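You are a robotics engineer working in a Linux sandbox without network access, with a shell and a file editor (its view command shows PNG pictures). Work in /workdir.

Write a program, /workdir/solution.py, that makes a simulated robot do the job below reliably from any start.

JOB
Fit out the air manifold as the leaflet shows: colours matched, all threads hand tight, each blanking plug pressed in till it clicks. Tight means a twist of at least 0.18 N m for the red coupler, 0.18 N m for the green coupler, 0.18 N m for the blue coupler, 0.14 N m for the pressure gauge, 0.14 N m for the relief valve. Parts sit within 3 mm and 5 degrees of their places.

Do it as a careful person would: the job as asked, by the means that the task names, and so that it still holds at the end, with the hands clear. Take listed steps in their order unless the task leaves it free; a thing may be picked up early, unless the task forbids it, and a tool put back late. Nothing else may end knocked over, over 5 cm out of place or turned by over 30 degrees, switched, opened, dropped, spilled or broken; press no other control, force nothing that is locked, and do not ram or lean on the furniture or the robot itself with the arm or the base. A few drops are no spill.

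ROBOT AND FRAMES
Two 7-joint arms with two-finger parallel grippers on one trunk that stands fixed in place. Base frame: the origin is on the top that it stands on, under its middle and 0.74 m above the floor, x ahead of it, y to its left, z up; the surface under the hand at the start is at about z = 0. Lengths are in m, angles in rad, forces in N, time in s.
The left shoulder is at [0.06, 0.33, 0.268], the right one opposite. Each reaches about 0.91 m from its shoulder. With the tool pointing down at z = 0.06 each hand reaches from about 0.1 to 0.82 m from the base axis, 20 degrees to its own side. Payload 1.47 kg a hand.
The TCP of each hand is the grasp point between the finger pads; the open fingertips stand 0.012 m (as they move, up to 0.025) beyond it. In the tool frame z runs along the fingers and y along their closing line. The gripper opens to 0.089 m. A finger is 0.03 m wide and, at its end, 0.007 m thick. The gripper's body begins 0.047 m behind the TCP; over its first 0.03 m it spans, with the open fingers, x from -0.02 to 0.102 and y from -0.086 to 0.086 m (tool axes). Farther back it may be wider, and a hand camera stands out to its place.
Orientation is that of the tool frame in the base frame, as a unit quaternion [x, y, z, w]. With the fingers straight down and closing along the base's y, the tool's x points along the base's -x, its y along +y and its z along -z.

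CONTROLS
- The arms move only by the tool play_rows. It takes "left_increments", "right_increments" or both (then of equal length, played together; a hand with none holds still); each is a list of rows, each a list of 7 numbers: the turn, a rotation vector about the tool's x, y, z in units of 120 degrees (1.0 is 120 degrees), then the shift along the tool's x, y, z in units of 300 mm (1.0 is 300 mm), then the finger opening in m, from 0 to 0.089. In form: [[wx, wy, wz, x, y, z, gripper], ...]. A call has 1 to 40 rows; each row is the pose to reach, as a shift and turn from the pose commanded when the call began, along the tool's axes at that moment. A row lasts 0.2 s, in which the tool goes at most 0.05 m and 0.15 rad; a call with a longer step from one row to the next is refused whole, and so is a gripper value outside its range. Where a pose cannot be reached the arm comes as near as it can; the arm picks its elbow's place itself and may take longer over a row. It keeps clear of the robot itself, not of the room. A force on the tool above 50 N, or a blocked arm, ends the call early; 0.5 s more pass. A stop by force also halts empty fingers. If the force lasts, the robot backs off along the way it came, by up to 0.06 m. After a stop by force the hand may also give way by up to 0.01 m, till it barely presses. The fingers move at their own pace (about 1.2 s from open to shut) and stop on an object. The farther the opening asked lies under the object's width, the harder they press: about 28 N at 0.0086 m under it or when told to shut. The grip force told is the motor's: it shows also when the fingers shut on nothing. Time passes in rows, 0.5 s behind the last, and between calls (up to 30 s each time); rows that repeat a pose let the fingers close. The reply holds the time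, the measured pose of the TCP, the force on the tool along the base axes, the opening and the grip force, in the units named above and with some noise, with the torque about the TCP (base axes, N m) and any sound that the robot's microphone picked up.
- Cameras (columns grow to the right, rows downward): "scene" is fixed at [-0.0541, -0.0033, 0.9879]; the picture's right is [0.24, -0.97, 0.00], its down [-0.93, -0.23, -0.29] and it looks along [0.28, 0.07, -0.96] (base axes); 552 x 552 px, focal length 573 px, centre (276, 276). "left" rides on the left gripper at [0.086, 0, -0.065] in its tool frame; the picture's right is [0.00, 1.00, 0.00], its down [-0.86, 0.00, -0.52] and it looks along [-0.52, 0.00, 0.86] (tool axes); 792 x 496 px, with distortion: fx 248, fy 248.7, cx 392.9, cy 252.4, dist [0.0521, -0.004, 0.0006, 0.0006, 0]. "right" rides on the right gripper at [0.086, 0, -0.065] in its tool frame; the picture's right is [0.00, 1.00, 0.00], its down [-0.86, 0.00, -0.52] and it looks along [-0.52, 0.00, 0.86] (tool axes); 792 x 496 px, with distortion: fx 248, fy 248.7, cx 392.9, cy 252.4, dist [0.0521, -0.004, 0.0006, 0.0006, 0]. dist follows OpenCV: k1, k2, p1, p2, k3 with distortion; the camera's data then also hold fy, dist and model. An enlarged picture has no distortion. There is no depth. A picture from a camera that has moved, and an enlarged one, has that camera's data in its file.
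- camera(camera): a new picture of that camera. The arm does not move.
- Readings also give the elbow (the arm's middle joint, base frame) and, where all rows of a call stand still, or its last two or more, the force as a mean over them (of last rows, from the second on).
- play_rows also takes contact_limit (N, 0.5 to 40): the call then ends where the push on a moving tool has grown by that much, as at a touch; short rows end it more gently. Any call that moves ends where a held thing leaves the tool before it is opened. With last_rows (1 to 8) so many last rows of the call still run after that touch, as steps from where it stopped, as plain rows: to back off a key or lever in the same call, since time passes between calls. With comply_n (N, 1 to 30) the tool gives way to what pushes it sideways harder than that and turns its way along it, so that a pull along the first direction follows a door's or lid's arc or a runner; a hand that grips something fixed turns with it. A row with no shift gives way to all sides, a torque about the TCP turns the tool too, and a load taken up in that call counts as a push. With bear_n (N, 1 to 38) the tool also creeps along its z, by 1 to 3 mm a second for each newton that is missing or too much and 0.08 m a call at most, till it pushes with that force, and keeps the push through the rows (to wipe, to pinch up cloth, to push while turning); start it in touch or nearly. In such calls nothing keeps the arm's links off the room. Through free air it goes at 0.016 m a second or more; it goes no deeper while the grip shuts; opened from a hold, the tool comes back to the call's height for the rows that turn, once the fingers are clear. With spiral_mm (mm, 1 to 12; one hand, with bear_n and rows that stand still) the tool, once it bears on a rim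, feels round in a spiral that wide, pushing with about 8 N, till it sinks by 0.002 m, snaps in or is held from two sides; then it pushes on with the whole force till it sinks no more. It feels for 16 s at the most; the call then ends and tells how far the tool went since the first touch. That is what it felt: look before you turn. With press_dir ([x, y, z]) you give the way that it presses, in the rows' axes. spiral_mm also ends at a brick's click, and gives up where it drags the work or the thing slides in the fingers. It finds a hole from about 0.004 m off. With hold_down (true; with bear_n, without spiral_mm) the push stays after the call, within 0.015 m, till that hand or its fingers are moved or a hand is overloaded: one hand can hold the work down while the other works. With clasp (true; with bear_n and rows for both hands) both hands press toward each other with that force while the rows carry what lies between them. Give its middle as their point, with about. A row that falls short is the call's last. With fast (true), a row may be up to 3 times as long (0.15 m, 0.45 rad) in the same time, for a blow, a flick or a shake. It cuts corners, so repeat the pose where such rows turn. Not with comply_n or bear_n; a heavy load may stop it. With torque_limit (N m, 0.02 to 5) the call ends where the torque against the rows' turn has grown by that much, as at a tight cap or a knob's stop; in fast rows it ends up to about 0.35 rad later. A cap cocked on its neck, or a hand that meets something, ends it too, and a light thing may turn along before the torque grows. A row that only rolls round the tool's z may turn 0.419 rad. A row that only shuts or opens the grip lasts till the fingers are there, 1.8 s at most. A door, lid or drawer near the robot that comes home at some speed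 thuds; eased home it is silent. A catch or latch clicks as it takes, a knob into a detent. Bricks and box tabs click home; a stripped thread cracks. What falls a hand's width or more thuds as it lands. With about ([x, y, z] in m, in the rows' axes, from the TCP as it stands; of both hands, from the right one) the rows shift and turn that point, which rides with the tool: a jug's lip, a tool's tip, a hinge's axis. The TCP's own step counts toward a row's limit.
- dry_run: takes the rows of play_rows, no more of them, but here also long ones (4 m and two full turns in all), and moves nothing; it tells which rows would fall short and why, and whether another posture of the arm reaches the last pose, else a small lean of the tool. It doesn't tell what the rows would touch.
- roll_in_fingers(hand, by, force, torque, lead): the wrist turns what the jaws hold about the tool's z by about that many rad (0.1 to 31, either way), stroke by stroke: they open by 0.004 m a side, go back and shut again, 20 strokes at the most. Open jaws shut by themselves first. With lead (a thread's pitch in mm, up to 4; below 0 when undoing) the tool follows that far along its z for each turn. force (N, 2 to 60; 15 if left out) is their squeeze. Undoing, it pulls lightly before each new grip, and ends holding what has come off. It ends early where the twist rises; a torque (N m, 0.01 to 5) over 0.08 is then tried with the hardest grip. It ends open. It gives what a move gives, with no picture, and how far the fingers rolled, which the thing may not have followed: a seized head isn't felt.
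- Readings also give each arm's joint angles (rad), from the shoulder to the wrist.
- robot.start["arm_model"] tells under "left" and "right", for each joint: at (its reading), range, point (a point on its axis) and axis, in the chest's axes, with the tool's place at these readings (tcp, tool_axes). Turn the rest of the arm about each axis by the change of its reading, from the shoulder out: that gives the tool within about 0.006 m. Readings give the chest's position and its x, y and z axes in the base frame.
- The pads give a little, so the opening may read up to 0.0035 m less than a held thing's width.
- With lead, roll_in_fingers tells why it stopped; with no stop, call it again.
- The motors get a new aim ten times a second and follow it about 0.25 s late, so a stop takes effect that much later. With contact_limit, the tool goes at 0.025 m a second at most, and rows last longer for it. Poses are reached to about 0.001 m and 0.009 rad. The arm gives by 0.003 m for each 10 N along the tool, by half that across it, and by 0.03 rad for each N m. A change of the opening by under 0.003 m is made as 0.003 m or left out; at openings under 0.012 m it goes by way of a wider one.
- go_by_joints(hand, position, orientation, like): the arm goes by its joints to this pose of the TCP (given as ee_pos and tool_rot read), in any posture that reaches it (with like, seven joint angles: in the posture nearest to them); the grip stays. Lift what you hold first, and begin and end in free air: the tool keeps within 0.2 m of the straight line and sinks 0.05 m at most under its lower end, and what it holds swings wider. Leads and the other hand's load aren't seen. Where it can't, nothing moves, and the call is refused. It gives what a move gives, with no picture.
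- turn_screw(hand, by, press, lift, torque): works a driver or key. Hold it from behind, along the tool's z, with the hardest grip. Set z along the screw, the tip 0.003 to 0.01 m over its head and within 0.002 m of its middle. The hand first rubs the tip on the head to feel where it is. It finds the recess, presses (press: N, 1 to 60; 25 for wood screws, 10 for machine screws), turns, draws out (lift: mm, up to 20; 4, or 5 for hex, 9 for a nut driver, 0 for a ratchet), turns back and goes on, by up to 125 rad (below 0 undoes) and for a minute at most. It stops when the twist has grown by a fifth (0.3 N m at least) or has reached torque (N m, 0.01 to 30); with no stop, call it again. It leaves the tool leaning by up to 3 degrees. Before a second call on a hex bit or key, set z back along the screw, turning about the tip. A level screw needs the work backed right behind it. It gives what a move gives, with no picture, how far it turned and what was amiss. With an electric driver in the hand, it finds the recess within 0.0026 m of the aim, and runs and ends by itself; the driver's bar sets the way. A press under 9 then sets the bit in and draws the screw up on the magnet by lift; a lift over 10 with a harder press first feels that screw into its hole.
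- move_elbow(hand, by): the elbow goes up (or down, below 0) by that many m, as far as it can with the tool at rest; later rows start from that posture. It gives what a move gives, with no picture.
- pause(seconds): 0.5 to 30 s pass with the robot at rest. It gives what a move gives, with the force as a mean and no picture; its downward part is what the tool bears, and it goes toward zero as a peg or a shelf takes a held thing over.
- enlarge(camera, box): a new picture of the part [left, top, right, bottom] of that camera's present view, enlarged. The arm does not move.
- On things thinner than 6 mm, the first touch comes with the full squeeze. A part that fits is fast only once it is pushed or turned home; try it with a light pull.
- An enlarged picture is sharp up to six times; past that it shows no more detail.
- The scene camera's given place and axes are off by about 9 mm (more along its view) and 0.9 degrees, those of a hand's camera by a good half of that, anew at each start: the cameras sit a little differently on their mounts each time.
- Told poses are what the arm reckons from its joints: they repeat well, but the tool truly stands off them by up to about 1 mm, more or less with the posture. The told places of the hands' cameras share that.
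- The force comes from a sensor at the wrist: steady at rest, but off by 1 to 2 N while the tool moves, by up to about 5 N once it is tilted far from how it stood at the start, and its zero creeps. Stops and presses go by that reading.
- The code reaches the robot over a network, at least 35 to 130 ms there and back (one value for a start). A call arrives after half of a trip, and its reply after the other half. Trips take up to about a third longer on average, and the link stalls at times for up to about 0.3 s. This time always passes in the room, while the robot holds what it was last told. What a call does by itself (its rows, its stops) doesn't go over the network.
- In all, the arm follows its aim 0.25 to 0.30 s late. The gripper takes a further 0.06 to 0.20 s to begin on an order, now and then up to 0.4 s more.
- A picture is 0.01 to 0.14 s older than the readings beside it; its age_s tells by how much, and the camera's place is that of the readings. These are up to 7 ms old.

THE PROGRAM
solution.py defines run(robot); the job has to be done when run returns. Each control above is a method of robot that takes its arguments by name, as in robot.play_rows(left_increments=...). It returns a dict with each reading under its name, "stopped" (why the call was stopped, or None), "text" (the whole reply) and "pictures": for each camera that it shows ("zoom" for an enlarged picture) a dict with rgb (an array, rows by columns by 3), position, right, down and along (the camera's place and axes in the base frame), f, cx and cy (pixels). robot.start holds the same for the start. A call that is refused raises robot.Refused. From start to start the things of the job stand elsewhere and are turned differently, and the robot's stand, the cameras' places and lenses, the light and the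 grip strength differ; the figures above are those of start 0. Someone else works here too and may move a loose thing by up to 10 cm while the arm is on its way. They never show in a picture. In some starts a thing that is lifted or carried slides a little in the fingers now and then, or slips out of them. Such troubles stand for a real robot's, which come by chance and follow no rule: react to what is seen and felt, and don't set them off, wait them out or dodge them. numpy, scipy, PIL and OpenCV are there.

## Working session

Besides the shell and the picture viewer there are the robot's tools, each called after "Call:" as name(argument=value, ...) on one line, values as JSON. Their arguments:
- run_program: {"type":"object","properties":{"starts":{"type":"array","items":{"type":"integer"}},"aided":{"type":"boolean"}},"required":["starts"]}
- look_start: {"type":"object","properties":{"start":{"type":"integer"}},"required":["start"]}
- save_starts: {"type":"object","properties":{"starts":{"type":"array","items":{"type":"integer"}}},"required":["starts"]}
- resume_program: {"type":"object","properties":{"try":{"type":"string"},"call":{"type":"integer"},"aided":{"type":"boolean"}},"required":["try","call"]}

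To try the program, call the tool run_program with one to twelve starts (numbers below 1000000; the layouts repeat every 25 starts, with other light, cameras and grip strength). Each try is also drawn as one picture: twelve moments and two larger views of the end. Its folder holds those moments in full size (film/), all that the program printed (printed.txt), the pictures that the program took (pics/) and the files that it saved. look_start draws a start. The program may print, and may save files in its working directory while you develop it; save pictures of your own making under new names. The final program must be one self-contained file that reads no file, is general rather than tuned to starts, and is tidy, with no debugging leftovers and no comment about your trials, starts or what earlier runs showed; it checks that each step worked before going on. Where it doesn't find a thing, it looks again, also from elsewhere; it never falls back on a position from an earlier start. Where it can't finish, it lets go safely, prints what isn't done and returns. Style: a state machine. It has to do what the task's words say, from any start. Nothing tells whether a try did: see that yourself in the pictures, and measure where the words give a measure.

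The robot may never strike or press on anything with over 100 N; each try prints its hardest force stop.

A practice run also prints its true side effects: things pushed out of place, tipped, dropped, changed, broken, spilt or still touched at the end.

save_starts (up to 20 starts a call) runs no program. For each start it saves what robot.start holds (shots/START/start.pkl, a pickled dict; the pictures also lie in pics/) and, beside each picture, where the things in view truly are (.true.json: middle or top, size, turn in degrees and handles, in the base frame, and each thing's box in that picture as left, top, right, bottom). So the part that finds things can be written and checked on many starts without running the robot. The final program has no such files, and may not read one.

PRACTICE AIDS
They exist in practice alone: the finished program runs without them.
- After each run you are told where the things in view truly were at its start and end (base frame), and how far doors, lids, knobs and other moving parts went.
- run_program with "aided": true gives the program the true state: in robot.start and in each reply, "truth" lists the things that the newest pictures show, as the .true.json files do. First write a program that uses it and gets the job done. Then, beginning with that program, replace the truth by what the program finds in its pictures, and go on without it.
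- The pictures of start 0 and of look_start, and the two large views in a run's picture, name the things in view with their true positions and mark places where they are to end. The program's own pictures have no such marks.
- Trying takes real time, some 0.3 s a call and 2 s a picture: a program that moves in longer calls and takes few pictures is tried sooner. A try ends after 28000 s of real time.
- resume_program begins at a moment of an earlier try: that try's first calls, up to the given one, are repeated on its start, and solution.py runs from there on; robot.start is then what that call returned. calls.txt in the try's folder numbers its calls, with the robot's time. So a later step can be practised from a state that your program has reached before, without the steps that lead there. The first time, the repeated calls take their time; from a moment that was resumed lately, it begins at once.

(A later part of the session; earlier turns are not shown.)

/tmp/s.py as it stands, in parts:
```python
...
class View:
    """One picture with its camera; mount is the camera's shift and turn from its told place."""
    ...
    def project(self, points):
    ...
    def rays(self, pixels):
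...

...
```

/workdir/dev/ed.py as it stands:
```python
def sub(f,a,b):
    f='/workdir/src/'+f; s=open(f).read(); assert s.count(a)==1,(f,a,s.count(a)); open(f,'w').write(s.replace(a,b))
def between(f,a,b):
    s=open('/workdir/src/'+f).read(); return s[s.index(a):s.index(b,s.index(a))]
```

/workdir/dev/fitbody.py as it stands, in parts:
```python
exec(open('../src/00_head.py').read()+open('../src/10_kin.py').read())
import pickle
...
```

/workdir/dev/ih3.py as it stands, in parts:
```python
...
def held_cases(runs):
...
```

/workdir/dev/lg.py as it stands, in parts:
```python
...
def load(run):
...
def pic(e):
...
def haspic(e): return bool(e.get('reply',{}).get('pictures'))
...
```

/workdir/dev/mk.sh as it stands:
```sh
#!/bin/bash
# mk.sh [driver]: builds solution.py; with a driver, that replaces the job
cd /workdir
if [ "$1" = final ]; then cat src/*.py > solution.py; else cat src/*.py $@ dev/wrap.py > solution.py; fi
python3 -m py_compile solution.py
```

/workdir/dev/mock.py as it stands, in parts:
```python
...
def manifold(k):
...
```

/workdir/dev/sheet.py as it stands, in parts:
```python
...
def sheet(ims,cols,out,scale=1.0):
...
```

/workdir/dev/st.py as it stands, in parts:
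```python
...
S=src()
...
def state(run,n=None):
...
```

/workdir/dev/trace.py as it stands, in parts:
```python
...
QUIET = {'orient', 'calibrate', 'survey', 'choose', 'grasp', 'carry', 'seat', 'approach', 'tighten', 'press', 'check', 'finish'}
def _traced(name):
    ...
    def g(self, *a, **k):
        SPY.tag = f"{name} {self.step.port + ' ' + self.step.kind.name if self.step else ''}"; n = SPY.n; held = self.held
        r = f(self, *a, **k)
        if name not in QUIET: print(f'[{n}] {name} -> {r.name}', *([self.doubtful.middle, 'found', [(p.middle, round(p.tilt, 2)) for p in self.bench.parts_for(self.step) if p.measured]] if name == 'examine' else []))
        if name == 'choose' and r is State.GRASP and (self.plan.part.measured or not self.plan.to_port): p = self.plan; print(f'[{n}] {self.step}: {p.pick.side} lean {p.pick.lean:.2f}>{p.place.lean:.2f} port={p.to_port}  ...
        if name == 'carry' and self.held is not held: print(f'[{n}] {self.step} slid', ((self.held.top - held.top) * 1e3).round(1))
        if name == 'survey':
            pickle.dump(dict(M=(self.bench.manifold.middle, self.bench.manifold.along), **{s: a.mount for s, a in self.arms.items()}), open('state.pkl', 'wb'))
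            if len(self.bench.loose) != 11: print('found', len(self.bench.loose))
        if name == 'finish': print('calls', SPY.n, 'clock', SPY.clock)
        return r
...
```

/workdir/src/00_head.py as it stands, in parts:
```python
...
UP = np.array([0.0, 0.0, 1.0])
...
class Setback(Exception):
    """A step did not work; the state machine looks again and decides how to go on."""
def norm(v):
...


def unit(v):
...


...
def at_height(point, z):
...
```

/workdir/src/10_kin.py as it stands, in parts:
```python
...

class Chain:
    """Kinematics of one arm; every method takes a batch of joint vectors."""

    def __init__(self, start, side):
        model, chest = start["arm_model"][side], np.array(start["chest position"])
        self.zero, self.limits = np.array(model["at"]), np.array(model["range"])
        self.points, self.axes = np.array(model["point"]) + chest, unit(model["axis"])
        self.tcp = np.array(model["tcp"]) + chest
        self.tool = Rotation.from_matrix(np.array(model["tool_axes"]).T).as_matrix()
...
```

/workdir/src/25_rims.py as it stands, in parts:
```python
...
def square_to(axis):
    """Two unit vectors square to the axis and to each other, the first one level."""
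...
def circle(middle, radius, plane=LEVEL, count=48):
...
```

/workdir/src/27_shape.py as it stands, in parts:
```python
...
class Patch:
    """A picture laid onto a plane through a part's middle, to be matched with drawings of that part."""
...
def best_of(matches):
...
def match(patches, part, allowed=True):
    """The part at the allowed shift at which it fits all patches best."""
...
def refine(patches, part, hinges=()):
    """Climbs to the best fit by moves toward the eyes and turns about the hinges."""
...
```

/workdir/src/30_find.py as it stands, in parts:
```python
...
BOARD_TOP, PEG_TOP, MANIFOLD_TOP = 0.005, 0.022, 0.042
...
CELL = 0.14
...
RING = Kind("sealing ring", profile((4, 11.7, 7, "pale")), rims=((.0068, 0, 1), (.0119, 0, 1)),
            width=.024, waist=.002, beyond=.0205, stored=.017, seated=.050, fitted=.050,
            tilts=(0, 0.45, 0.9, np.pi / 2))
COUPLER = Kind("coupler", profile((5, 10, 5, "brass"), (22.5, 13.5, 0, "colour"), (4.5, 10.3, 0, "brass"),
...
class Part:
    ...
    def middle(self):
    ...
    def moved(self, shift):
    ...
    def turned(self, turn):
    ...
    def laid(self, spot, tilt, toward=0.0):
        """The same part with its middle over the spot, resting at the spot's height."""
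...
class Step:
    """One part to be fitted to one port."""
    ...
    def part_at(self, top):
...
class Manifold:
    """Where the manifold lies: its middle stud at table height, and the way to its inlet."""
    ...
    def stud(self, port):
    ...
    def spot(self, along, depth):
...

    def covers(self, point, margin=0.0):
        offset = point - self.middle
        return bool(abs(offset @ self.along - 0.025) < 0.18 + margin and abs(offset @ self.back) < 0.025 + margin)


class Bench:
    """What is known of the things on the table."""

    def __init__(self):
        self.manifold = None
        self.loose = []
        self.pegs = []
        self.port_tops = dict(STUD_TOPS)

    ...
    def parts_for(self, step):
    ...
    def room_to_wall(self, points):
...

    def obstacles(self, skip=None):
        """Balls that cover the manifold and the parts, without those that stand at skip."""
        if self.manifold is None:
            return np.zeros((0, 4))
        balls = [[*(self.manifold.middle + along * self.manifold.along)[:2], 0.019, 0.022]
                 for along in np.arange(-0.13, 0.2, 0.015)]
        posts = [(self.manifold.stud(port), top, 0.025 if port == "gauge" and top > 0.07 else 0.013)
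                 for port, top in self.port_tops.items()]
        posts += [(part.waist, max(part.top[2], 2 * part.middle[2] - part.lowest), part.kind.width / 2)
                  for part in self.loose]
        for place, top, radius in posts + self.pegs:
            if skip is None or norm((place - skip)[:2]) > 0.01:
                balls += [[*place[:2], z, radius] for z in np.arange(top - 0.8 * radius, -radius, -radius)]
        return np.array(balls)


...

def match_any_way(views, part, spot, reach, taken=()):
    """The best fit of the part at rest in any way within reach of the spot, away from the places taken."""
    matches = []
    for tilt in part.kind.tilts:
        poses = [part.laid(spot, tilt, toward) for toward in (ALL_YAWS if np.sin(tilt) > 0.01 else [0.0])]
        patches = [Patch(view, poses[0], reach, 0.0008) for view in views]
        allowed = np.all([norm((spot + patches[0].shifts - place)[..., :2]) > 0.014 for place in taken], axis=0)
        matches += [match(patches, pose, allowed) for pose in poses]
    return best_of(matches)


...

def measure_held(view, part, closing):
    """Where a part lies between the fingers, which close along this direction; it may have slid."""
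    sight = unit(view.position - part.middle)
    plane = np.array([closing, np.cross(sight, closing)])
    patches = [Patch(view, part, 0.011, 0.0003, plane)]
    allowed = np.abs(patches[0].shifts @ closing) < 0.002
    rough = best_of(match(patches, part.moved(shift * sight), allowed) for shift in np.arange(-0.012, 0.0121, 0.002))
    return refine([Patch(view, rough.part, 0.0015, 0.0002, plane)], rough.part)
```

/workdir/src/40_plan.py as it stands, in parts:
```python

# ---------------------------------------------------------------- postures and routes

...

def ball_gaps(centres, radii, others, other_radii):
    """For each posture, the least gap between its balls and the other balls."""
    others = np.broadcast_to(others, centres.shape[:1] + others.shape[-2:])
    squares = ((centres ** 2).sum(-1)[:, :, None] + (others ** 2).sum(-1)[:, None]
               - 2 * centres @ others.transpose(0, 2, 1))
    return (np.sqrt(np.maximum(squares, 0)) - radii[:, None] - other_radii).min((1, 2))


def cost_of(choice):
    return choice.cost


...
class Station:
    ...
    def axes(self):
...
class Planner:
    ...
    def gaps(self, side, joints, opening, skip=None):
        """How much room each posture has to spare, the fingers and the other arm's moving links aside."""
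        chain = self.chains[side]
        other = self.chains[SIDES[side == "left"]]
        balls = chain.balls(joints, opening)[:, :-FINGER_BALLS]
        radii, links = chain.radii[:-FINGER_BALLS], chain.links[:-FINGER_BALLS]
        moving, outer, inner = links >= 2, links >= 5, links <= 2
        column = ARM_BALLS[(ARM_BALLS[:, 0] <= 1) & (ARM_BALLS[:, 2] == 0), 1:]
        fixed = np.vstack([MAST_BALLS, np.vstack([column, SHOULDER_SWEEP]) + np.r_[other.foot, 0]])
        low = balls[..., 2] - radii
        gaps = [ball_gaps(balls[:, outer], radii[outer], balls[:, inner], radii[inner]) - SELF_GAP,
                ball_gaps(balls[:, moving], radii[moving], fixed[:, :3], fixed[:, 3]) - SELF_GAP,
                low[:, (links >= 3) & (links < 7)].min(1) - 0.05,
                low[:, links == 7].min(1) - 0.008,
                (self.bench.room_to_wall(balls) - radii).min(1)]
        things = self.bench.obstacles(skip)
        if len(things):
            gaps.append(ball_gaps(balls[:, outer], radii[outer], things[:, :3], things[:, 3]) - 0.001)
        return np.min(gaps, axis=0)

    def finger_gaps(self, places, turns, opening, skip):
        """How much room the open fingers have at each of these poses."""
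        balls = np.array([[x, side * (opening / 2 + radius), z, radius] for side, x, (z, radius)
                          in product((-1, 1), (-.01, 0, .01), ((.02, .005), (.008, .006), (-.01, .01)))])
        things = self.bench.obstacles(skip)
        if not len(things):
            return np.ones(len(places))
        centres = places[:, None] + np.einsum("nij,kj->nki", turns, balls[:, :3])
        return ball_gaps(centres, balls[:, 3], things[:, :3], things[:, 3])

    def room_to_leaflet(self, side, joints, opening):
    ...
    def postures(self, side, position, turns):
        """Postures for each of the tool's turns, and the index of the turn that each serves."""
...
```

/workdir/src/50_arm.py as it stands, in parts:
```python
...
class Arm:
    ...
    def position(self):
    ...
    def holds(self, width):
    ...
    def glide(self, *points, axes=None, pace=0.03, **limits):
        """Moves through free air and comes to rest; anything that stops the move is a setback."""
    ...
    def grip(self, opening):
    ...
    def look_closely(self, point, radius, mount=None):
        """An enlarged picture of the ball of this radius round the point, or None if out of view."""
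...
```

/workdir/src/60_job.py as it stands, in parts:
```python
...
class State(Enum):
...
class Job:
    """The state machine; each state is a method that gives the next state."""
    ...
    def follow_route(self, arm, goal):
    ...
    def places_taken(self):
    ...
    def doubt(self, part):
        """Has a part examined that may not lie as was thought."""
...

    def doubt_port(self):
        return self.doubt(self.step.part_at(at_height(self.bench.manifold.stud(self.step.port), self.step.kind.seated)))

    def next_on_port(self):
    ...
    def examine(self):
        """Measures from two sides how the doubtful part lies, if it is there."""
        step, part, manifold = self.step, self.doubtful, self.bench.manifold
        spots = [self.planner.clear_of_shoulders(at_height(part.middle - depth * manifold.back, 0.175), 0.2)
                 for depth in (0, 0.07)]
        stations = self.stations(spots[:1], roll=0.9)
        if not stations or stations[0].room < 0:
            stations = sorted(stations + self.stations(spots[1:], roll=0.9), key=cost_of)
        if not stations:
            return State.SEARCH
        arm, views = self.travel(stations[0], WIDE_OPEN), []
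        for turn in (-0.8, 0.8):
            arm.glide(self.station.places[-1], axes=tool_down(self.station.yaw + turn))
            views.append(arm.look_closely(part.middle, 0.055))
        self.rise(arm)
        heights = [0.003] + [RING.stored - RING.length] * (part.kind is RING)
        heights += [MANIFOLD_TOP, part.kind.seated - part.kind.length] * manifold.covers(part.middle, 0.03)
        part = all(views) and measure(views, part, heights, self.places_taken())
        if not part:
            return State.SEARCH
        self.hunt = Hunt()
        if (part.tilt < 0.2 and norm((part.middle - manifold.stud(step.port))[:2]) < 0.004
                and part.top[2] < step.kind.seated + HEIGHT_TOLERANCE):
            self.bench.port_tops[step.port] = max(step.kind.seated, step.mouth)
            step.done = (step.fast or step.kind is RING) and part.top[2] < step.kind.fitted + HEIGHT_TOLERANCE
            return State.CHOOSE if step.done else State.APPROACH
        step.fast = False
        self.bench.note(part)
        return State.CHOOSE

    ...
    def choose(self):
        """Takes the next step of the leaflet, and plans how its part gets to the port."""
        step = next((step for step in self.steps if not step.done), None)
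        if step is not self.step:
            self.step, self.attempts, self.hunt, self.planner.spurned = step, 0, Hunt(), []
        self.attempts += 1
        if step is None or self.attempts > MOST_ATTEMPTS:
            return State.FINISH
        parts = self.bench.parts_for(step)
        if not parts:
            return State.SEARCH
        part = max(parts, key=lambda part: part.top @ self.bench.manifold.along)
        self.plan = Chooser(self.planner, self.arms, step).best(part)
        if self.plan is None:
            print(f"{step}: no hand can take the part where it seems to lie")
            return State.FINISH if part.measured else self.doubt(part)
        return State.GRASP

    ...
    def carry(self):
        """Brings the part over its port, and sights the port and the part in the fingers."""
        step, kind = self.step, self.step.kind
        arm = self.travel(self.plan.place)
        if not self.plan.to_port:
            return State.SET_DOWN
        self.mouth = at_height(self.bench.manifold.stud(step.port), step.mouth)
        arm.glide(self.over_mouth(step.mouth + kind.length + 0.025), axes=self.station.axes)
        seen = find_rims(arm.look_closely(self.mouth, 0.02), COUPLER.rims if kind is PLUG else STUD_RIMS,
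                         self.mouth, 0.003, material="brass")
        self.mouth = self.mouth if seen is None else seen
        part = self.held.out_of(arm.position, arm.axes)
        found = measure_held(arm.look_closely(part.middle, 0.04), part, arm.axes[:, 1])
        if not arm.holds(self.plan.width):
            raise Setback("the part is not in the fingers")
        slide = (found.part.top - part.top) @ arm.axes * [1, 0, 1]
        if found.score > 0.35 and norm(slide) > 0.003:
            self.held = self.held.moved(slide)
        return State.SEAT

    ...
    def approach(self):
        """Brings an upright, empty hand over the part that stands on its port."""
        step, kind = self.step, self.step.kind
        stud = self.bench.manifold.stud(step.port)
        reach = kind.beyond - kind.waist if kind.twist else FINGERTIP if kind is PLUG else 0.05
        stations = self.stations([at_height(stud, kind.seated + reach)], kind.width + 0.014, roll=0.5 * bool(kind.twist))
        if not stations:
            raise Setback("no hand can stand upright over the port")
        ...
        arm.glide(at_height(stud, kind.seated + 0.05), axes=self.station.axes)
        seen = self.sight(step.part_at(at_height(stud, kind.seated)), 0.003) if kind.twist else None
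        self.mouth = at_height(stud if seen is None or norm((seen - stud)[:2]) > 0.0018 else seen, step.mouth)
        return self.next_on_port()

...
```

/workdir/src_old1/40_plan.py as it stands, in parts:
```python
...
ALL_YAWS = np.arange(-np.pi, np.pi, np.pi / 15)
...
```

View /workdir/v/a.png

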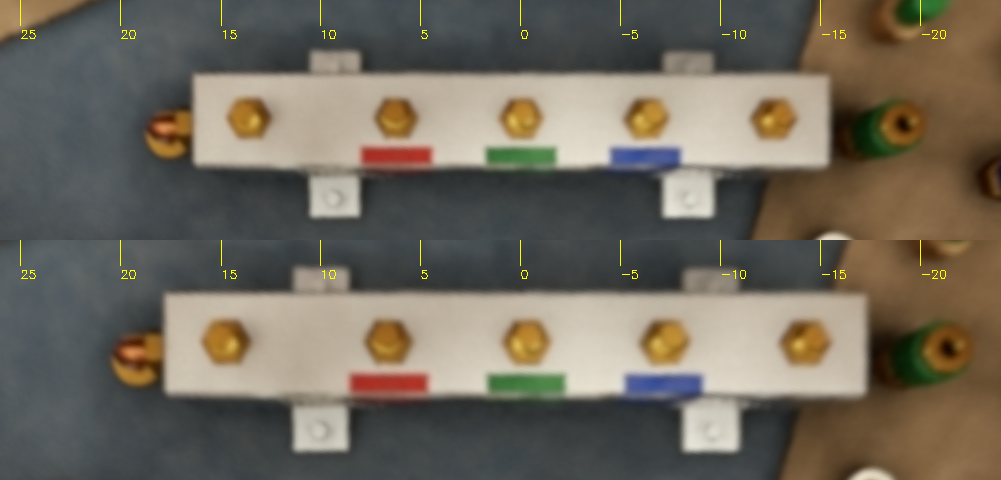

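```bash
cd /workdir/dev; python3 - <<'E'
from ed import *
J='60_job.py'; F='30_find.py'; P='40_plan.py'
sub(F,between(F,'    def covers(self, point','class Bench'),'''    def room(self, points):
        """Distance of points from the manifold's body and inlet, below zero inside."""
        local = (points - self.middle) @ np.array([self.along, self.back, UP]).T
        outside = np.abs(local - [0.0175, 0, 0]) - [0.1725, 0.0225, MANIFOLD_TOP]
        return norm(np.maximum(outside, 0)) + np.minimum(outside.max(-1), 0)

    def covers(self, point, margin=0.003):
        return bool(self.room(at_height(point, 0)) < margin)


''')
sub(F,between(F,'    def obstacles(self, skip=None):','# ------'),'''    def room_to_things(self, centres, radii, skip):
        """For each set of balls, its least gap to the manifold and the parts, without those that stand at skip."""
        if self.manifold is None:
            return np.ones(len(centres))
        posts = [(self.manifold.stud(port), top, 0.025 if port == "gauge" and top > 0.07 else 0.013)
                 for port, top in self.port_tops.items()]
        posts += [(part.waist, max(part.top[2], 2 * part.middle[2] - part.lowest), part.kind.width / 2)
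                  for part in self.loose]
        balls = np.array([[*place[:2], z, radius] for place, top, radius in posts + self.pegs
                          if skip is None or norm((place - skip)[:2]) > 0.01
                          for z in np.arange(top - 0.8 * radius, -radius, -radius)])
        return np.minimum(ball_gaps(centres, radii, balls[:, :3], balls[:, 3]),
                          (self.manifold.room(centres) - radii).min(1))


''')
sub(P,'''                (self.bench.room_to_wall(balls) - radii).min(1)]
        things = self.bench.obstacles(skip)
        if len(things):
            gaps.append(ball_gaps(balls[:, outer], radii[outer], things[:, :3], things[:, 3]) - 0.001)
''','''                (self.bench.room_to_wall(balls) - radii).min(1),
                self.bench.room_to_things(balls[:, outer], radii[outer], skip) - 0.001]
''')
sub(P,'''        things = self.bench.obstacles(skip)
        if not len(things):
            return np.ones(len(places))
        centres = places[:, None] + np.einsum("nij,kj->nki", turns, balls[:, :3])
        return ball_gaps(centres, balls[:, 3], things[:, :3], things[:, 3])
''','''        centres = places[:, None] + np.einsum("nij,kj->nki", turns, balls[:, :3])
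        return self.bench.room_to_things(centres, balls[:, 3], skip)
''')
g=between(P,'def ball_gaps','def cost_of'); sub(P,g,''); sub('10_kin.py','class Chain:',g+'class Chain:')
sub(F,between(F,'def match_any_way','def measure_held'),'''def rough_matches(views, part, spot, reach, taken):
    """For each way that the part may rest, its best fit within reach of the spot and away from the places taken."""
    matches = []
    for tilt in part.kind.tilts:
        poses = [part.laid(spot, tilt, toward) for toward in (ALL_YAWS if np.sin(tilt) > 0.01 else [0.0])]
        patches = [Patch(view, poses[0], reach, 0.0008) for view in views]
        allowed = np.all([norm((spot + patches[0].shifts - place)[..., :2]) > 0.014 for place in taken], axis=0)
        matches.append(best_of(match(patches, pose, allowed) for pose in poses))
    return matches


def find_stray(view, part, spot, taken):
    """The part as it lies in the cell round the spot and at the spot's height."""
    rough = best_of(rough_matches([view], part, spot, 0.54 * CELL, taken))
    return best_of(rough_matches([view], part, at_height(rough.part.middle, spot[2]), 0.012, taken))


def measure(views, guesses):
    """The pose of a part from two close pictures, starting from these guesses; None if it is at none of them."""
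    fits = [refine([Patch(view, guess, 0.004, 0.0003) for view in views], guess, square_to(guess.axis))
            for guess in guesses]
    fits = [fit for fit in fits if fit.is_good
            and all(match([Patch(view, fit.part, 0.0009, 0.0003)], fit.part).score > 0.72 for view in views)]
    if not fits:
        return None
    found = best_of(fits).part
    if found.kind is RING and found.axis[2] < 0:
        found = found.turned(np.pi * square_to(found.axis)[0])
    rest = min(0, np.pi / 2, np.pi, key=lambda tilt: abs(tilt - found.tilt))
    if abs(rest - found.tilt) < 0.1:
        found = found.turned((found.tilt - rest) * square_to(found.axis)[0])
    return replace(found, measured=True)


def measure_near(views, part, heights, taken):
    """The pose of a part that rests in any way near its given place, at one of these heights; or None."""
    rough = [fit for height in heights
             for fit in rough_matches(views, part, at_height(part.middle, height), 0.025, taken)]
    return measure(views, [fit.part for fit in sorted(rough, key=lambda fit: -fit.score)[:5]])


''')
s=open('/workdir/src/'+F).read()
sub(F,s[s.index('def measure_held'):],'''def measure_slide(view, part, closing):
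    """How far a part has slid between the fingers, which close along this direction."""
    sight = unit(view.position - part.middle)
    plane = np.array([closing, np.cross(sight, closing)])
    patches = [Patch(view, part, 0.011, 0.0003, plane)]
    between = np.abs(patches[0].shifts @ closing) < 0.002
    stayed = match(patches, part, norm(patches[0].shifts) < 0.0025)
    slid = best_of(match(patches, part.moved(shift * sight), between) for shift in np.arange(-0.012, 0.0121, 0.001))
    slide = slid.part.top - part.top
    return (slide - slide @ closing * closing) * (slid.score > max(0.35, stayed.score + 0.1))
''')
sub(F,'tilts=(0, 0.45, 0.9, np.pi / 2))','tilts=(0, 0.4, 0.8, 1.15, np.pi / 2))')
sub(J,between(J,'        found = measure_held(','        return State.SEAT'),'''        view = arm.look_closely(part.middle, 0.04)
        if not arm.holds(self.plan.width):
            raise Setback("the part is not in the fingers")
        self.held = self.held.moved(measure_slide(view, part, arm.axes[:, 1]) @ arm.axes)
''')
sub(J,between(J,'        heights = [0.003] + [RING','        if not part:\n            return State.SEARCH'),'''        if not all(views):
            return State.SEARCH
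        heights = [0.003] + [RING.stored - RING.length] * (part.kind is RING)
        heights += [MANIFOLD_TOP, part.kind.seated - part.kind.length] * manifold.covers(part.middle, 0.03)
        on_port = self.on_port()
        part = (norm(part.middle - on_port.middle) < 0.03 and measure(views, [on_port])
                or measure_near(views, part, heights, self.places_taken()))
''')
sub(J,'''    def doubt_port(self):
        return self.doubt(self.step.part_at(at_height(self.bench.manifold.stud(self.step.port), self.step.kind.seated)))
''','''    def on_port(self):
        """The step's part as it would stand on its port, not yet fast."""
        return self.step.part_at(at_height(self.bench.manifold.stud(self.step.port), self.step.kind.seated))

    def doubt_port(self):
        return self.doubt(self.on_port())
''')
sub(J,'norm((part.middle - manifold.stud(step.port))[:2]) < 0.004','norm((part.middle - on_port.middle)[:2]) < 0.004')
sub(J,'self.sight(step.part_at(at_height(stud, kind.seated)), 0.003)','self.sight(self.on_port(), 0.003)')
sub(J,'key=lambda part: part.top @ self.bench.manifold.along)','key=lambda part: (not part.is_stored, part.top @ self.bench.manifold.along))')
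E
cat > ex.py <<'E'
"""replays examines: ex.py RUN [n ...]"""
from st import *
import cv2,time
def overlay(v,part,col,im):
    pl=S.square_to(part.axis)
    for s in part.kind.sections:
        for d in s[:2]:
            for r in (s.radius,s.bore):
                if r: cv2.polylines(im,[np.int32(v.project(S.circle(part.top-d*part.axis,r,pl)).round())],True,col,1)
def examines(run):
    log=load(run); stt=pickle.load(open(f'/workdir/runs/{run}/state.pkl','rb')); es=[e for e in log if haspic(e) and e['tag'].startswith('examine')]
    for a,b in zip(es[::2],es[1::2]):
        _,port,name=a['tag'].split(' ',2); kind=[k for k in S.KINDS if k.name==name][0]; step=S.Step(kind,port)
        views=[S.View(pic(e),stt[e['kw']['camera']]) for e in (a,b)]
        A=np.vstack([np.eye(3)-np.outer(r,r) for r in[v.rays(v.size/2) for v in views]]); c=np.linalg.lstsq(A,np.concatenate([A[3*i:3*i+3]@v.position for i,v in enumerate(views)]),rcond=None)[0]
        yield a['n'],views,step,S.Manifold(*stt['M']),c,[t for t in b['reply'].get('truth',[]) if name in t['name'] and S.norm(t['centre']-c)<0.05]
if __name__=='__main__':
  ims=[]
  for n,views,step,M,c,T in examines(sys.argv[1]):
    if len(sys.argv)>2 and str(n) not in sys.argv[2:]: continue
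    t0=time.time(); kind=step.kind; port=step.part_at(S.at_height(M.stud(step.port),kind.seated)); part=step.part_at(c+kind.length/2*S.UP)
    hs=[0.003]+[0.013]*(kind is S.RING)+[0.042,kind.seated-kind.length]*M.covers(c,0.03)
    a=S.norm(c-port.middle)<0.03 and S.measure(views,[port]); b=S.measure_near(views,part,hs,[])
    f=lambda p:p and f'{(p.middle*1e3).round(0)} {np.degrees(p.tilt):.0f}'
    print(n,'true',*[f"{np.array(t['centre'])*1e3} {t['tilt']}" for t in T],'| port',f(a),'| near',f(b),f'{time.time()-t0:.0f}s')
    for v in views:
        im=v.rgb.copy()
        for p,col in((a,(255,0,0)),(b,(0,255,0))):
            if p: overlay(v,p,col,im)
        ims.append(Image.fromarray(im[60:436,170:620]).resize((300,250)))
  sheet(ims,4,'/workdir/v/a.png')
E
OMP_NUM_THREADS=1 python3 ex.py 029_start6;  OMP_NUM_THREADS=1 python3 ex.py 028_start13 | head -1; python3 ex.py 028_start14; python3 - <<'E'
from ih3 import *
n=0
for run,e,v,part,A,c in held_cases(['029_start6','029_start2','029_start1','028_start7','028_start13']):
    s=S.measure_slide(v,part,A[:,1]); n+=1
    if s.any(): print(run,e['n'],'slide',s@A*1e3,'true',(c-part.middle)@A*1e3)
    for d in ([3,0,0],[0,0,4],[-1,0,-3],[1,0,-7]):
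        if n%7==0:
            q=part.moved(-A@d*1e-3); s=S.measure_slide(v,q,A[:,1]); print(part.kind.name[:5],d,((q.middle+s-c)@A*1e3).round(0)[[0,2]],end=' ')
    if n%7==0: print()
E
```

```text
116 true [189. -11.  53.] 67 | port None | near [189. -11.  53.] 69 20s
152 true [179.  -2.  44.] 0 [195. -18.  48.] 0 | port [195. -18.  47.] 0 | near [179.  -1.  45.] 0 19s
165 true [179.  -2.  44.] 0 [195. -18.  48.] 0 | port [196. -18.  48.] 0 | near [179.  -1.  46.] 0 20s
183 true [176.  -1.  44.] 0 | port False | near [177.  -1.  44.] 0 20s
198 true [179.   0.  44.] 0 [196. -21.  57.] 54 | port None | near [180.  -0.  44.] 0 25s
224 true [194. -13.  57.] 39 [196. -18.  48.] 0 | port None | near [194. -14.  57.] 38 24s
252 true [195. -18.  52.] 0 [195. -18.  48.] 0 | port [195. -18.  52.] 0 | near [195. -18.  52.] 8 25s
289 true [181. -32.  48.] 24 [196. -18.  48.] 0 | port False | near [182. -32.  48.] 25 19s
317 true [195. -80.  48.] 0 | port [196. -80.  48.] 7 | near [196. -80.  48.] 6 23s
630 true [ 386. -390.   27.] 0 | port False | near [ 386. -390.   27.] 0 9s
243 true [195.  20.  73.] 0 | port [195.  20.  73.] 0 | near [195.  20.  73.] 0 21s
355 true [ 195. -305.   74.] 0 | port [ 194. -304.   75.] 0 | near [ 194. -304.   74.] 0 18s
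coupl [3, 0, 0] [-2.  0.] coupl [0, 0, 4] [-1.  1.] coupl [-1, 0, -3] [ 1. -1.] coupl [1, 0, -7] [ 1. -1.] 
blank [3, 0, 0] [-2. -0.] blank [0, 0, 4] [ 1. -4.] blank [-1, 0, -3] [-2.  1.] blank [1, 0, -7] [-2.  0.] 
press [3, 0, 0] [-3.  0.] press [0, 0, 4] [-0. -4.] press [-1, 0, -3] [-2. -1.] press [1, 0, -7] [-2. -1.] 
seali [3, 0, 0] [ 3. -3.] seali [0, 0, 4] [ 2. -2.] seali [-1, 0, -3] [-0.  3.] seali [1, 0, -7] [-2.  7.] 
blank [3, 0, 0] [-4.  0.] blank [0, 0, 4] [-1. -4.] blank [-1, 0, -3] [0. 3.] blank [1, 0, -7] [-0. -1.] 
coupl [3, 0, 0] [-4. -0.] coupl [0, 0, 4] [-1. -4.] coupl [-1, 0, -3] [-1. -1.] coupl [1, 0, -7] [-1. -2.] 
seali [3, 0, 0] [-3.  2.] seali [0, 0, 4] [-0. -2.] seali [-1, 0, -3] [-3.  3.] seali [1, 0, -7] [-4.  3.] 
blank [3, 0, 0] [-4.  0.] blank [0, 0, 4] [-1. -4.] blank [-1, 0, -3] [0. 3.] blank [1, 0, -7] [-0. -1.] 
```

```bash
cd /workdir; cat > dev/drop.py <<'E'

# ---- practice only: lets parts fall, to exercise the recovery
_rise, _travel = Job.rise, Job.travel
DROPS = {}
def _plan(job):
    if not DROPS:
        rng = np.random.default_rng(int(abs(job.robot.start['left_ee_pos'][0]) * 1e4) + SEED)
        for k in (rng.integers(0, 3), rng.integers(3, 6), rng.integers(6, 8), rng.integers(8, 11)):
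            DROPS[job.steps[k]] = rng.choice(['low', 'top', 'mid'], p=[.4, .3, .3])
def _fall(job, arm):
    how = DROPS[job.step]; DROPS[job.step] = None; o = arm.opening
    arm.grip(o + 0.02); arm.grip(o); r = job.robot.pause(seconds=2)
    t = [t for t in job.robot.camera(camera='scene')['truth'] if job.step.kind.name in t['name'] and (job.step.colour or '') in t['name']]
    print(f'[{SPY.n}] DROP {how} {job.step.kind.name} at', arm.position.round(2), *[f"{t['centre']} {t['tilt']}" for t in t if t['centre'][2] != 0.015 and abs(t['centre'][2] - .048) > .001])
    raise Setback('dropped')
def rise(self, arm):
    _plan(self)
    if self.held and DROPS.get(self.step) == 'low':
        arm.glide(arm.aim[0] + 0.025 * UP); _fall(self, arm)
    _rise(self, arm)
    if self.held and DROPS.get(self.step) == 'top': _fall(self, arm)
def travel(self, station, opening=None):
    if self.held and DROPS.get(self.step) == 'mid':
        arm = self.arm; self.follow_route(arm, (arm.joints + station.postures[0]) / 2); _fall(self, arm)
    return _travel(self, station, opening)
Job.rise, Job.travel = rise, travel
SEED = 0
E
python3 - <<'E'
s=open('/workdir/dev/trace.py').read()
s=s.replace("""        if name not in QUIET: print(f'[{n}] {name} -> {r.name}', *([self.doubtful.middle, 'found', [(p.middle, round(p.tilt, 2)) for p in self.bench.parts_for(self.step) if p.measured]] if name == 'examine' else []))""",
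"""        if name == 'examine': print(f'[{n}] ex>{r.name[:4]}', *[f'{(p.middle * 1e3).round().astype(int)} {np.degrees(p.tilt):.0f}' for p in self.bench.parts_for(self.step) if p.measured])
        elif name == 'search' and r is not State.SEARCH: print(f'[{n}] se>{r.name[:4]}')
        elif name not in QUIET and name not in ('search', 'recover'): print(f'[{n}] {name}>{r.name[:4]}')""")
s=s.replace("""print(f'[{n}] {self.step}: {p.pick.side} lean {p.pick.lean:.2f}>{p.place.lean:.2f} port={p.to_port} cost {p.cost:.0f} w {p.width}')""","""print(f'[{n}] {self.step.kind.name[:5]} {p.pick.side[0]} {p.pick.lean:.2f}>{p.place.lean:.2f} {"port" if p.to_port else "rest"} c{p.cost:.0f} w{p.width}')""")
s=s.replace("if name == 'carry' and self.held is not held:","if name == 'carry' and norm(self.held.top - held.top) > 0:")
open('/workdir/dev/trace.py','w').write(s)
E
dev/mk.sh dev/trace.py dev/drop.py
```

```text
(no output)
```

Call:
run_program(starts=[3,11,12,15], aided=true)

```text
start 3: the program ran to its end; ended at 1386 s after 554 calls; force stops 0; side effects: none; picture: runs/030_start3/film.png
truly, at the start (base frame, m): sealing ring middle [0.26, 0.322, 0.015], turned -60.0 degrees; sealing ring middle [0.3, 0.253, 0.015], turned -60.0 degrees; sealing ring middle [0.179, -0.162, 0.015], turned -83.0 degrees; red coupler middle [0.357, 0.286, 0.028], turned -60.0 degrees; red blanking plug middle [0.414, 0.319, 0.027], turned -60.0 degrees; green coupler middle [0.245, -0.154, 0.028], turned -83.0 degrees; green blanking plug middle [0.31, -0.146, 0.026], turned -83.0 degrees; blue coupler middle [0.254, -0.233, 0.028], turned -83.0 degrees; blue blanking plug middle [0.319, -0.226, 0.026], turned -83.0 degrees; pressure gauge middle [0.355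, 0.379, 0.024], turned -60.0 degrees; relief valve middle [0.188, -0.241, 0.029], turned -83.0 degrees; parts board middle [0.249, -0.194, 0.011], turned -83.0 degrees; leaflet middle [0.585, 0.041, 0.133], turned -91.0 degrees; parts board middle [0.337, 0.321, 0.011], turned -60.0 degrees
truly, at the end (base frame, m): sealing ring middle [0.195, 0.081, 0.048], turned -120.0 degrees; sealing ring middle [0.195, 0.02, 0.048], turned -87.0 degrees; sealing ring middle [0.195, -0.042, 0.048], turned -119.0 degrees; red coupler middle [0.195, 0.082, 0.073], turned -140.0 degrees; red blanking plug middle [0.195, 0.082, 0.101], turned -140.0 degrees; green coupler middle [0.195, 0.02, 0.073], turned -57.0 degrees; green blanking plug middle [0.195, 0.02, 0.101], turned -36.0 degrees; blue coupler middle [0.195, -0.042, 0.073], turned -108.0 degrees; blue blanking plug middle [0.195, -0.042, 0.101], turned -59.0 degrees; pressure gauge middle [0.195, 0.155, 0.065], turned -123.0 degrees; relief valve middle [0.195, -0.105, 0.07], turned -56.0 degrees; parts board middle [0.249, -0.194, 0.011], turned -83.0 degrees; parts board middle [0.337, 0.32, 0.011], turned -60.0 degrees; leaflet middle [0.585, 0.041, 0.133], turned -91.0 degrees; can of leak finder middle [0.605, 0.52, 0.103], turned -90.0 degrees
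[124] DROP top sealing ring at [0.3  0.25 0.19] [0.285, 0.261, 0.011] 24
sealing ring on the green port: dropped
[127] ex>CHOO [285 261  12] 24
[134] seali l 0.00>-0.41 port c17 w0.024
[271] se>CHOO
[286] DROP low coupler at [ 0.25 -0.23  0.09] [0.254, -0.233, 0.028] 0
coupler on the blue port: dropped
[290] ex>CHOO [ 254 -234   28] 0
[299] coupl l 0.00>0.00 port c1 w0.027
[355] DROP top pressure gauge at [0.35 0.38 0.19] [0.355, 0.379, 0.024] 0
pressure gauge on the gauge port: dropped
[358] ex>CHOO [354 379  26] 0
[365] press l 0.00>0.00 port c2 w0.05
[464] DROP mid blanking plug at [0.33 0.16 0.2 ] [0.331, 0.164, 0.02] 0
blanking plug on the red port: dropped
[467] ex>CHOO [331 165  21] 0
[474] blank l 0.00>0.00 port c1 w0.018
calls 554 clock 1386.3

start 11: the program ran to its end; ended at 1378 s after 539 calls; force stops 0; side effects: none; picture: runs/030_start11/film.png
truly, at the start (base frame, m): sealing ring middle [0.19, 0.379, 0.015], turned -60.0 degrees; sealing ring middle [0.23, 0.309, 0.015], turned -60.0 degrees; sealing ring middle [0.197, -0.215, 0.015], turned -87.0 degrees; red coupler middle [0.287, 0.342, 0.028], turned -60.0 degrees; red blanking plug middle [0.344, 0.375, 0.027], turned -60.0 degrees; green coupler middle [0.263, -0.212, 0.028], turned -87.0 degrees; green blanking plug middle [0.329, -0.208, 0.027], turned -87.0 degrees; blue coupler middle [0.267, -0.291, 0.028], turned -87.0 degrees; blue blanking plug middle [0.333, -0.288, 0.027], turned -87.0 degrees; pressure gauge middle [0.286, 0.436, 0.024], turned -60.0 degrees; relief valve middle [0.201, -0.295, 0.029], turned -87.0 degrees; leaflet middle [0.517, 0.077, 0.133], turned -89.0 degrees; parts board middle [0.265, -0.251, 0.011], turned -87.0 degrees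; parts board middle [0.267, 0.377, 0.011], turned -60.0 degrees
truly, at the end (base frame, m): sealing ring middle [0.194, 0.082, 0.048], turned -129.0 degrees; sealing ring middle [0.195, 0.02, 0.048], turned -145.0 degrees; sealing ring middle [0.195, -0.042, 0.048], turned -31.0 degrees; red coupler middle [0.195, 0.082, 0.073], turned -103.0 degrees; red blanking plug middle [0.195, 0.082, 0.101], turned -117.0 degrees; green coupler middle [0.195, 0.02, 0.073], turned -74.0 degrees; green blanking plug middle [0.195, 0.02, 0.101], turned -63.0 degrees; blue coupler middle [0.195, -0.042, 0.073], turned -105.0 degrees; blue blanking plug middle [0.195, -0.042, 0.101], turned -51.0 degrees; pressure gauge middle [0.195, 0.155, 0.065], turned -27.0 degrees; relief valve middle [0.195, -0.105, 0.07], turned -48.0 degrees; parts board middle [0.265, -0.251, 0.011], turned -87.0 degrees; leaflet middle [0.517, 0.077, 0.133], turned -89.0 degrees; parts board middle [0.267, 0.378, 0.011], turned -61.0 degrees; can of leak finder middle [0.605, 0.52, 0.103], turned -90.0 degrees
[93] DROP low sealing ring at [0.2  0.38 0.08]
sealing ring on the red port: dropped
[97] ex>CHOO [190 379  15] 0
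[104] seali l -0.33>-0.33 port c18 w0.024
[228] DROP low coupler at [ 0.26 -0.21  0.09] [0.264, -0.212, 0.028] 0
coupler on the green port: dropped
[232] ex>CHOO [ 263 -211   28] 0
[239] coupl r 0.00>0.00 port c1 w0.027
[332] DROP top pressure gauge at [0.29 0.44 0.19] [0.27, 0.431, 0.024] 56
pressure gauge on the gauge port: dropped
[335] ex>CHOO [269 432  26] 57
[342] press l 0.00>1.00 port c15 w0.05
[445] DROP top blanking plug at [0.34 0.38 0.2 ] [0.344, 0.375, 0.027] 0
blanking plug on the red port: dropped
[448] ex>CHOO [344 375  27] 0
[455] blank l 0.00>0.00 port c1 w0.018
calls 539 clock 1377.6

start 12: the program ran to its end; ended at 760 s after 319 calls; force stops 1, the hardest at 50 N; side effects: none; picture: runs/030_start12/film.png
truly, at the start (base frame, m): sealing ring middle [0.211, 0.376, 0.015], turned -109.0 degrees; sealing ring middle [0.185, 0.301, 0.015], turned -109.0 degrees; sealing ring middle [0.177, -0.24, 0.015], turned -90.0 degrees; red coupler middle [0.247, 0.279, 0.028], turned -109.0 degrees; red blanking plug middle [0.31, 0.258, 0.027], turned -109.0 degrees; green coupler middle [0.243, -0.24, 0.028], turned -90.0 degrees; green blanking plug middle [0.309, -0.239, 0.027], turned -90.0 degrees; blue coupler middle [0.244, -0.32, 0.028], turned -90.0 degrees; blue blanking plug middle [0.31, -0.319, 0.027], turned -90.0 degrees; pressure gauge middle [0.317, 0.342, 0.024], turned -109.0 degrees; relief valve middle [0.178, -0.32, 0.029], turned -90.0 degrees; leaflet middle [0.549, 0.109, 0.133], turned -80.0 degrees; parts board middle [0.244, -0.28, 0.011], turned -90.0 degrees; parts board middle [0.26, 0.317, 0.011], turned -109.0 degrees
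truly, at the end (base frame, m): sealing ring middle [0.367, 0.433, 0.012], turned -71.0 degrees; sealing ring middle [0.195, 0.082, 0.048], turned 159.0 degrees; sealing ring middle [0.195, 0.02, 0.048], turned -20.0 degrees; red coupler middle [0.251, 0.278, 0.028], turned -109.0 degrees; red blanking plug middle [0.314, 0.256, 0.027], turned -109.0 degrees; green coupler middle [0.243, -0.24, 0.028], turned -90.0 degrees; green blanking plug middle [0.309, -0.239, 0.027], turned -90.0 degrees; blue coupler middle [0.244, -0.32, 0.028], turned -90.0 degrees; blue blanking plug middle [0.31, -0.319, 0.027], turned -90.0 degrees; pressure gauge middle [0.321, 0.341, 0.024], turned -109.0 degrees; relief valve middle [0.178, -0.32, 0.029], turned -90.0 degrees; leaflet middle [0.549, 0.109, 0.133], turned -80.0 degrees; parts board middle [0.265, 0.316, 0.011], turned -109.0 degrees; parts board middle [0.244, -0.28, 0.011], turned -90.0 degrees; can of leak finder middle [0.605, 0.52, 0.103], turned -90.0 degrees
[91] DROP top sealing ring at [0.22 0.38 0.19] [0.283, 0.397, 0.006] 21
sealing ring on the red port: dropped
[94] ex>SEAR
[101] se>CHOO
[167] se>CHOO
[174] ex>CHOO [282 397   8] 19
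[181] seali l -0.25>0.07 port c4 w0.024
sealing ring on the blue port: the left hand was stopped: stopped in row 2 (left hand): the force on the tool passed its limit at 50 N (the readings are from after the stop); the commanded pose is now the measured one
[191] ex>CHOO [295 400   6] 9
[198] seali l 0.00>0.16 port c3 w0.024
sealing ring on the blue port: the left hand was stopped: stopped in row 5 (left hand): the held thing left the tool; the commanded pose is now the measured one
[213] ex>CHOO [215 -35  52] 90
[220] seali l -0.52>1.05 port c32 w0.024
sealing ring on the blue port: the fingers did not close on the part
[227] ex>CHOO [217 -40  53] 90
[234] seali l 0.00>0.00 rest c60 w0.024
sealing ring on the blue port: the fingers did not close on the part
[241] ex>CHOO [217 -36  47] 78
[248] seali r 0.00>0.00 rest c61 w0.024
sealing ring on the blue port: the fingers did not close on the part
[256] ex>CHOO [205 -17   4] 74
[263] seali r -0.25>-0.25 rest c149 w0.024
sealing ring on the blue port: the right hand was stopped: stopped in row 7 (right hand): the force on the tool changed by as much as was asked; the commanded pose now lies on the row's line, as far along as the tool got
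[268] ex>CHOO [217  11  58] 90
[275] seali r 0.00>0.00 rest c60 w0.024
sealing ring on the blue port: the fingers did not close on the part
[282] ex>CHOO [219  32  54] 79
[289] seali l 0.00>0.00 rest c60 w0.024
sealing ring on the blue port: the fingers did not close on the part
[297] ex>CHOO [219  29  54] 79
[304] seali r 0.00>0.00 rest c60 w0.024
sealing ring on the blue port: the fingers did not close on the part
[312] ex>CHOO [211  26  50] 68
not done: sealing ring on the blue port
not done: coupler on the red port
not done: coupler on the green port
not done: coupler on the blue port
not done: pressure gauge on the gauge port
not done: relief valve on the valve port
not done: blanking plug on the red port
not done: blanking plug on the green port
not done: blanking plug on the blue port
calls 319 clock 760.2

start 15: the program ran to its end; ended at 565 s after 233 calls; force stops 0; side effects: none; picture: runs/030_start15/film.png
truly, at the start (base frame, m): sealing ring middle [0.264, 0.417, 0.015], turned -108.0 degrees; sealing ring middle [0.239, 0.342, 0.015], turned -108.0 degrees; sealing ring middle [0.178, -0.259, 0.015], turned -81.0 degrees; red coupler middle [0.302, 0.321, 0.028], turned -108.0 degrees; red blanking plug middle [0.364, 0.3, 0.027], turned -108.0 degrees; green coupler middle [0.243, -0.249, 0.028], turned -81.0 degrees; green blanking plug middle [0.308, -0.239, 0.027], turned -81.0 degrees; blue coupler middle [0.255, -0.328, 0.028], turned -81.0 degrees; blue blanking plug middle [0.32, -0.318, 0.027], turned -81.0 degrees; pressure gauge middle [0.37, 0.385, 0.024], turned -108.0 degrees; relief valve middle [0.19, -0.338, 0.029], turned -81.0 degrees; leaflet middle [0.514, -0.073, 0.133], turned -84.0 degrees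; parts board middle [0.249, -0.288, 0.011], turned -81.0 degrees; parts board middle [0.314, 0.359, 0.011], turned -108.0 degrees
truly, at the end (base frame, m): sealing ring middle [0.159, 0.242, 0.002], turned 102.0 degrees; sealing ring middle [0.239, 0.342, 0.015], turned -108.0 degrees; sealing ring middle [0.178, -0.259, 0.015], turned -81.0 degrees; red coupler middle [0.302, 0.321, 0.028], turned -108.0 degrees; red blanking plug middle [0.364, 0.3, 0.027], turned -108.0 degrees; green coupler middle [0.243, -0.249, 0.028], turned -81.0 degrees; green blanking plug middle [0.308, -0.239, 0.027], turned -81.0 degrees; blue coupler middle [0.255, -0.328, 0.028], turned -81.0 degrees; blue blanking plug middle [0.32, -0.318, 0.027], turned -81.0 degrees; pressure gauge middle [0.37, 0.385, 0.024], turned -108.0 degrees; relief valve middle [0.19, -0.338, 0.029], turned -81.0 degrees; parts board middle [0.314, 0.359, 0.011], turned -108.0 degrees; leaflet middle [0.514, -0.073, 0.133], turned -84.0 degrees; parts board middle [0.249, -0.288, 0.011], turned -81.0 degrees; can of leak finder middle [0.605, 0.52, 0.103], turned -90.0 degrees
[93] DROP mid sealing ring at [0.3  0.25 0.2 ] [0.159, 0.242, 0.002] 0
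sealing ring on the red port: dropped
[96] ex>CHOO [272 281  11] 66
[103] seali l -0.40>0.75 port c27 w0.024
sealing ring on the red port: the fingers met something on the way down
[109] ex>CHOO [242 296  10] 90
[116] seali l -0.40>-0.40 rest c73 w0.024
sealing ring on the red port: the fingers met something on the way down
[122] ex>CHOO [216 305  14] 90
[129] seali l 0.40>0.40 rest c77 w0.024
sealing ring on the red port: the fingers did not close on the part
[139] ex>CHOO [221 305  14] 81
[146] seali l -0.25>1.17 port c40 w0.024
sealing ring on the red port: the fingers did not close on the part
[154] ex>CHOO [210 304  11] 76
[161] seali l -0.40>0.93 port c36 w0.024
sealing ring on the red port: the fingers met something on the way down
[168] ex>CHOO [219 307  19] 78
[175] seali l -0.25>1.11 port c53 w0.024
sealing ring on the red port: the fingers did not close on the part
[183] ex>CHOO [209 305   9] 78
[190] seali l -0.40>0.96 port c51 w0.024
sealing ring on the red port: the fingers met something on the way down
[197] ex>CHOO [212 307   9] 77
[204] seali l -0.25>1.10 port c68 w0.024
sealing ring on the red port: the fingers did not close on the part
[212] ex>CHOO [210 304  11] 76
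[219] seali l -0.40>0.93 port c66 w0.024
sealing ring on the red port: the fingers met something on the way down
[226] ex>CHOO [219 307  19] 79
not done: sealing ring on the red port
not done: sealing ring on the green port
not done: sealing ring on the blue port
not done: coupler on the red port
not done: coupler on the green port
not done: coupler on the blue port
not done: pressure gauge on the gauge port
not done: relief valve on the valve port
not done: blanking plug on the red port
not done: blanking plug on the green port
not done: blanking plug on the blue port
calls 233 clock 564.9
```

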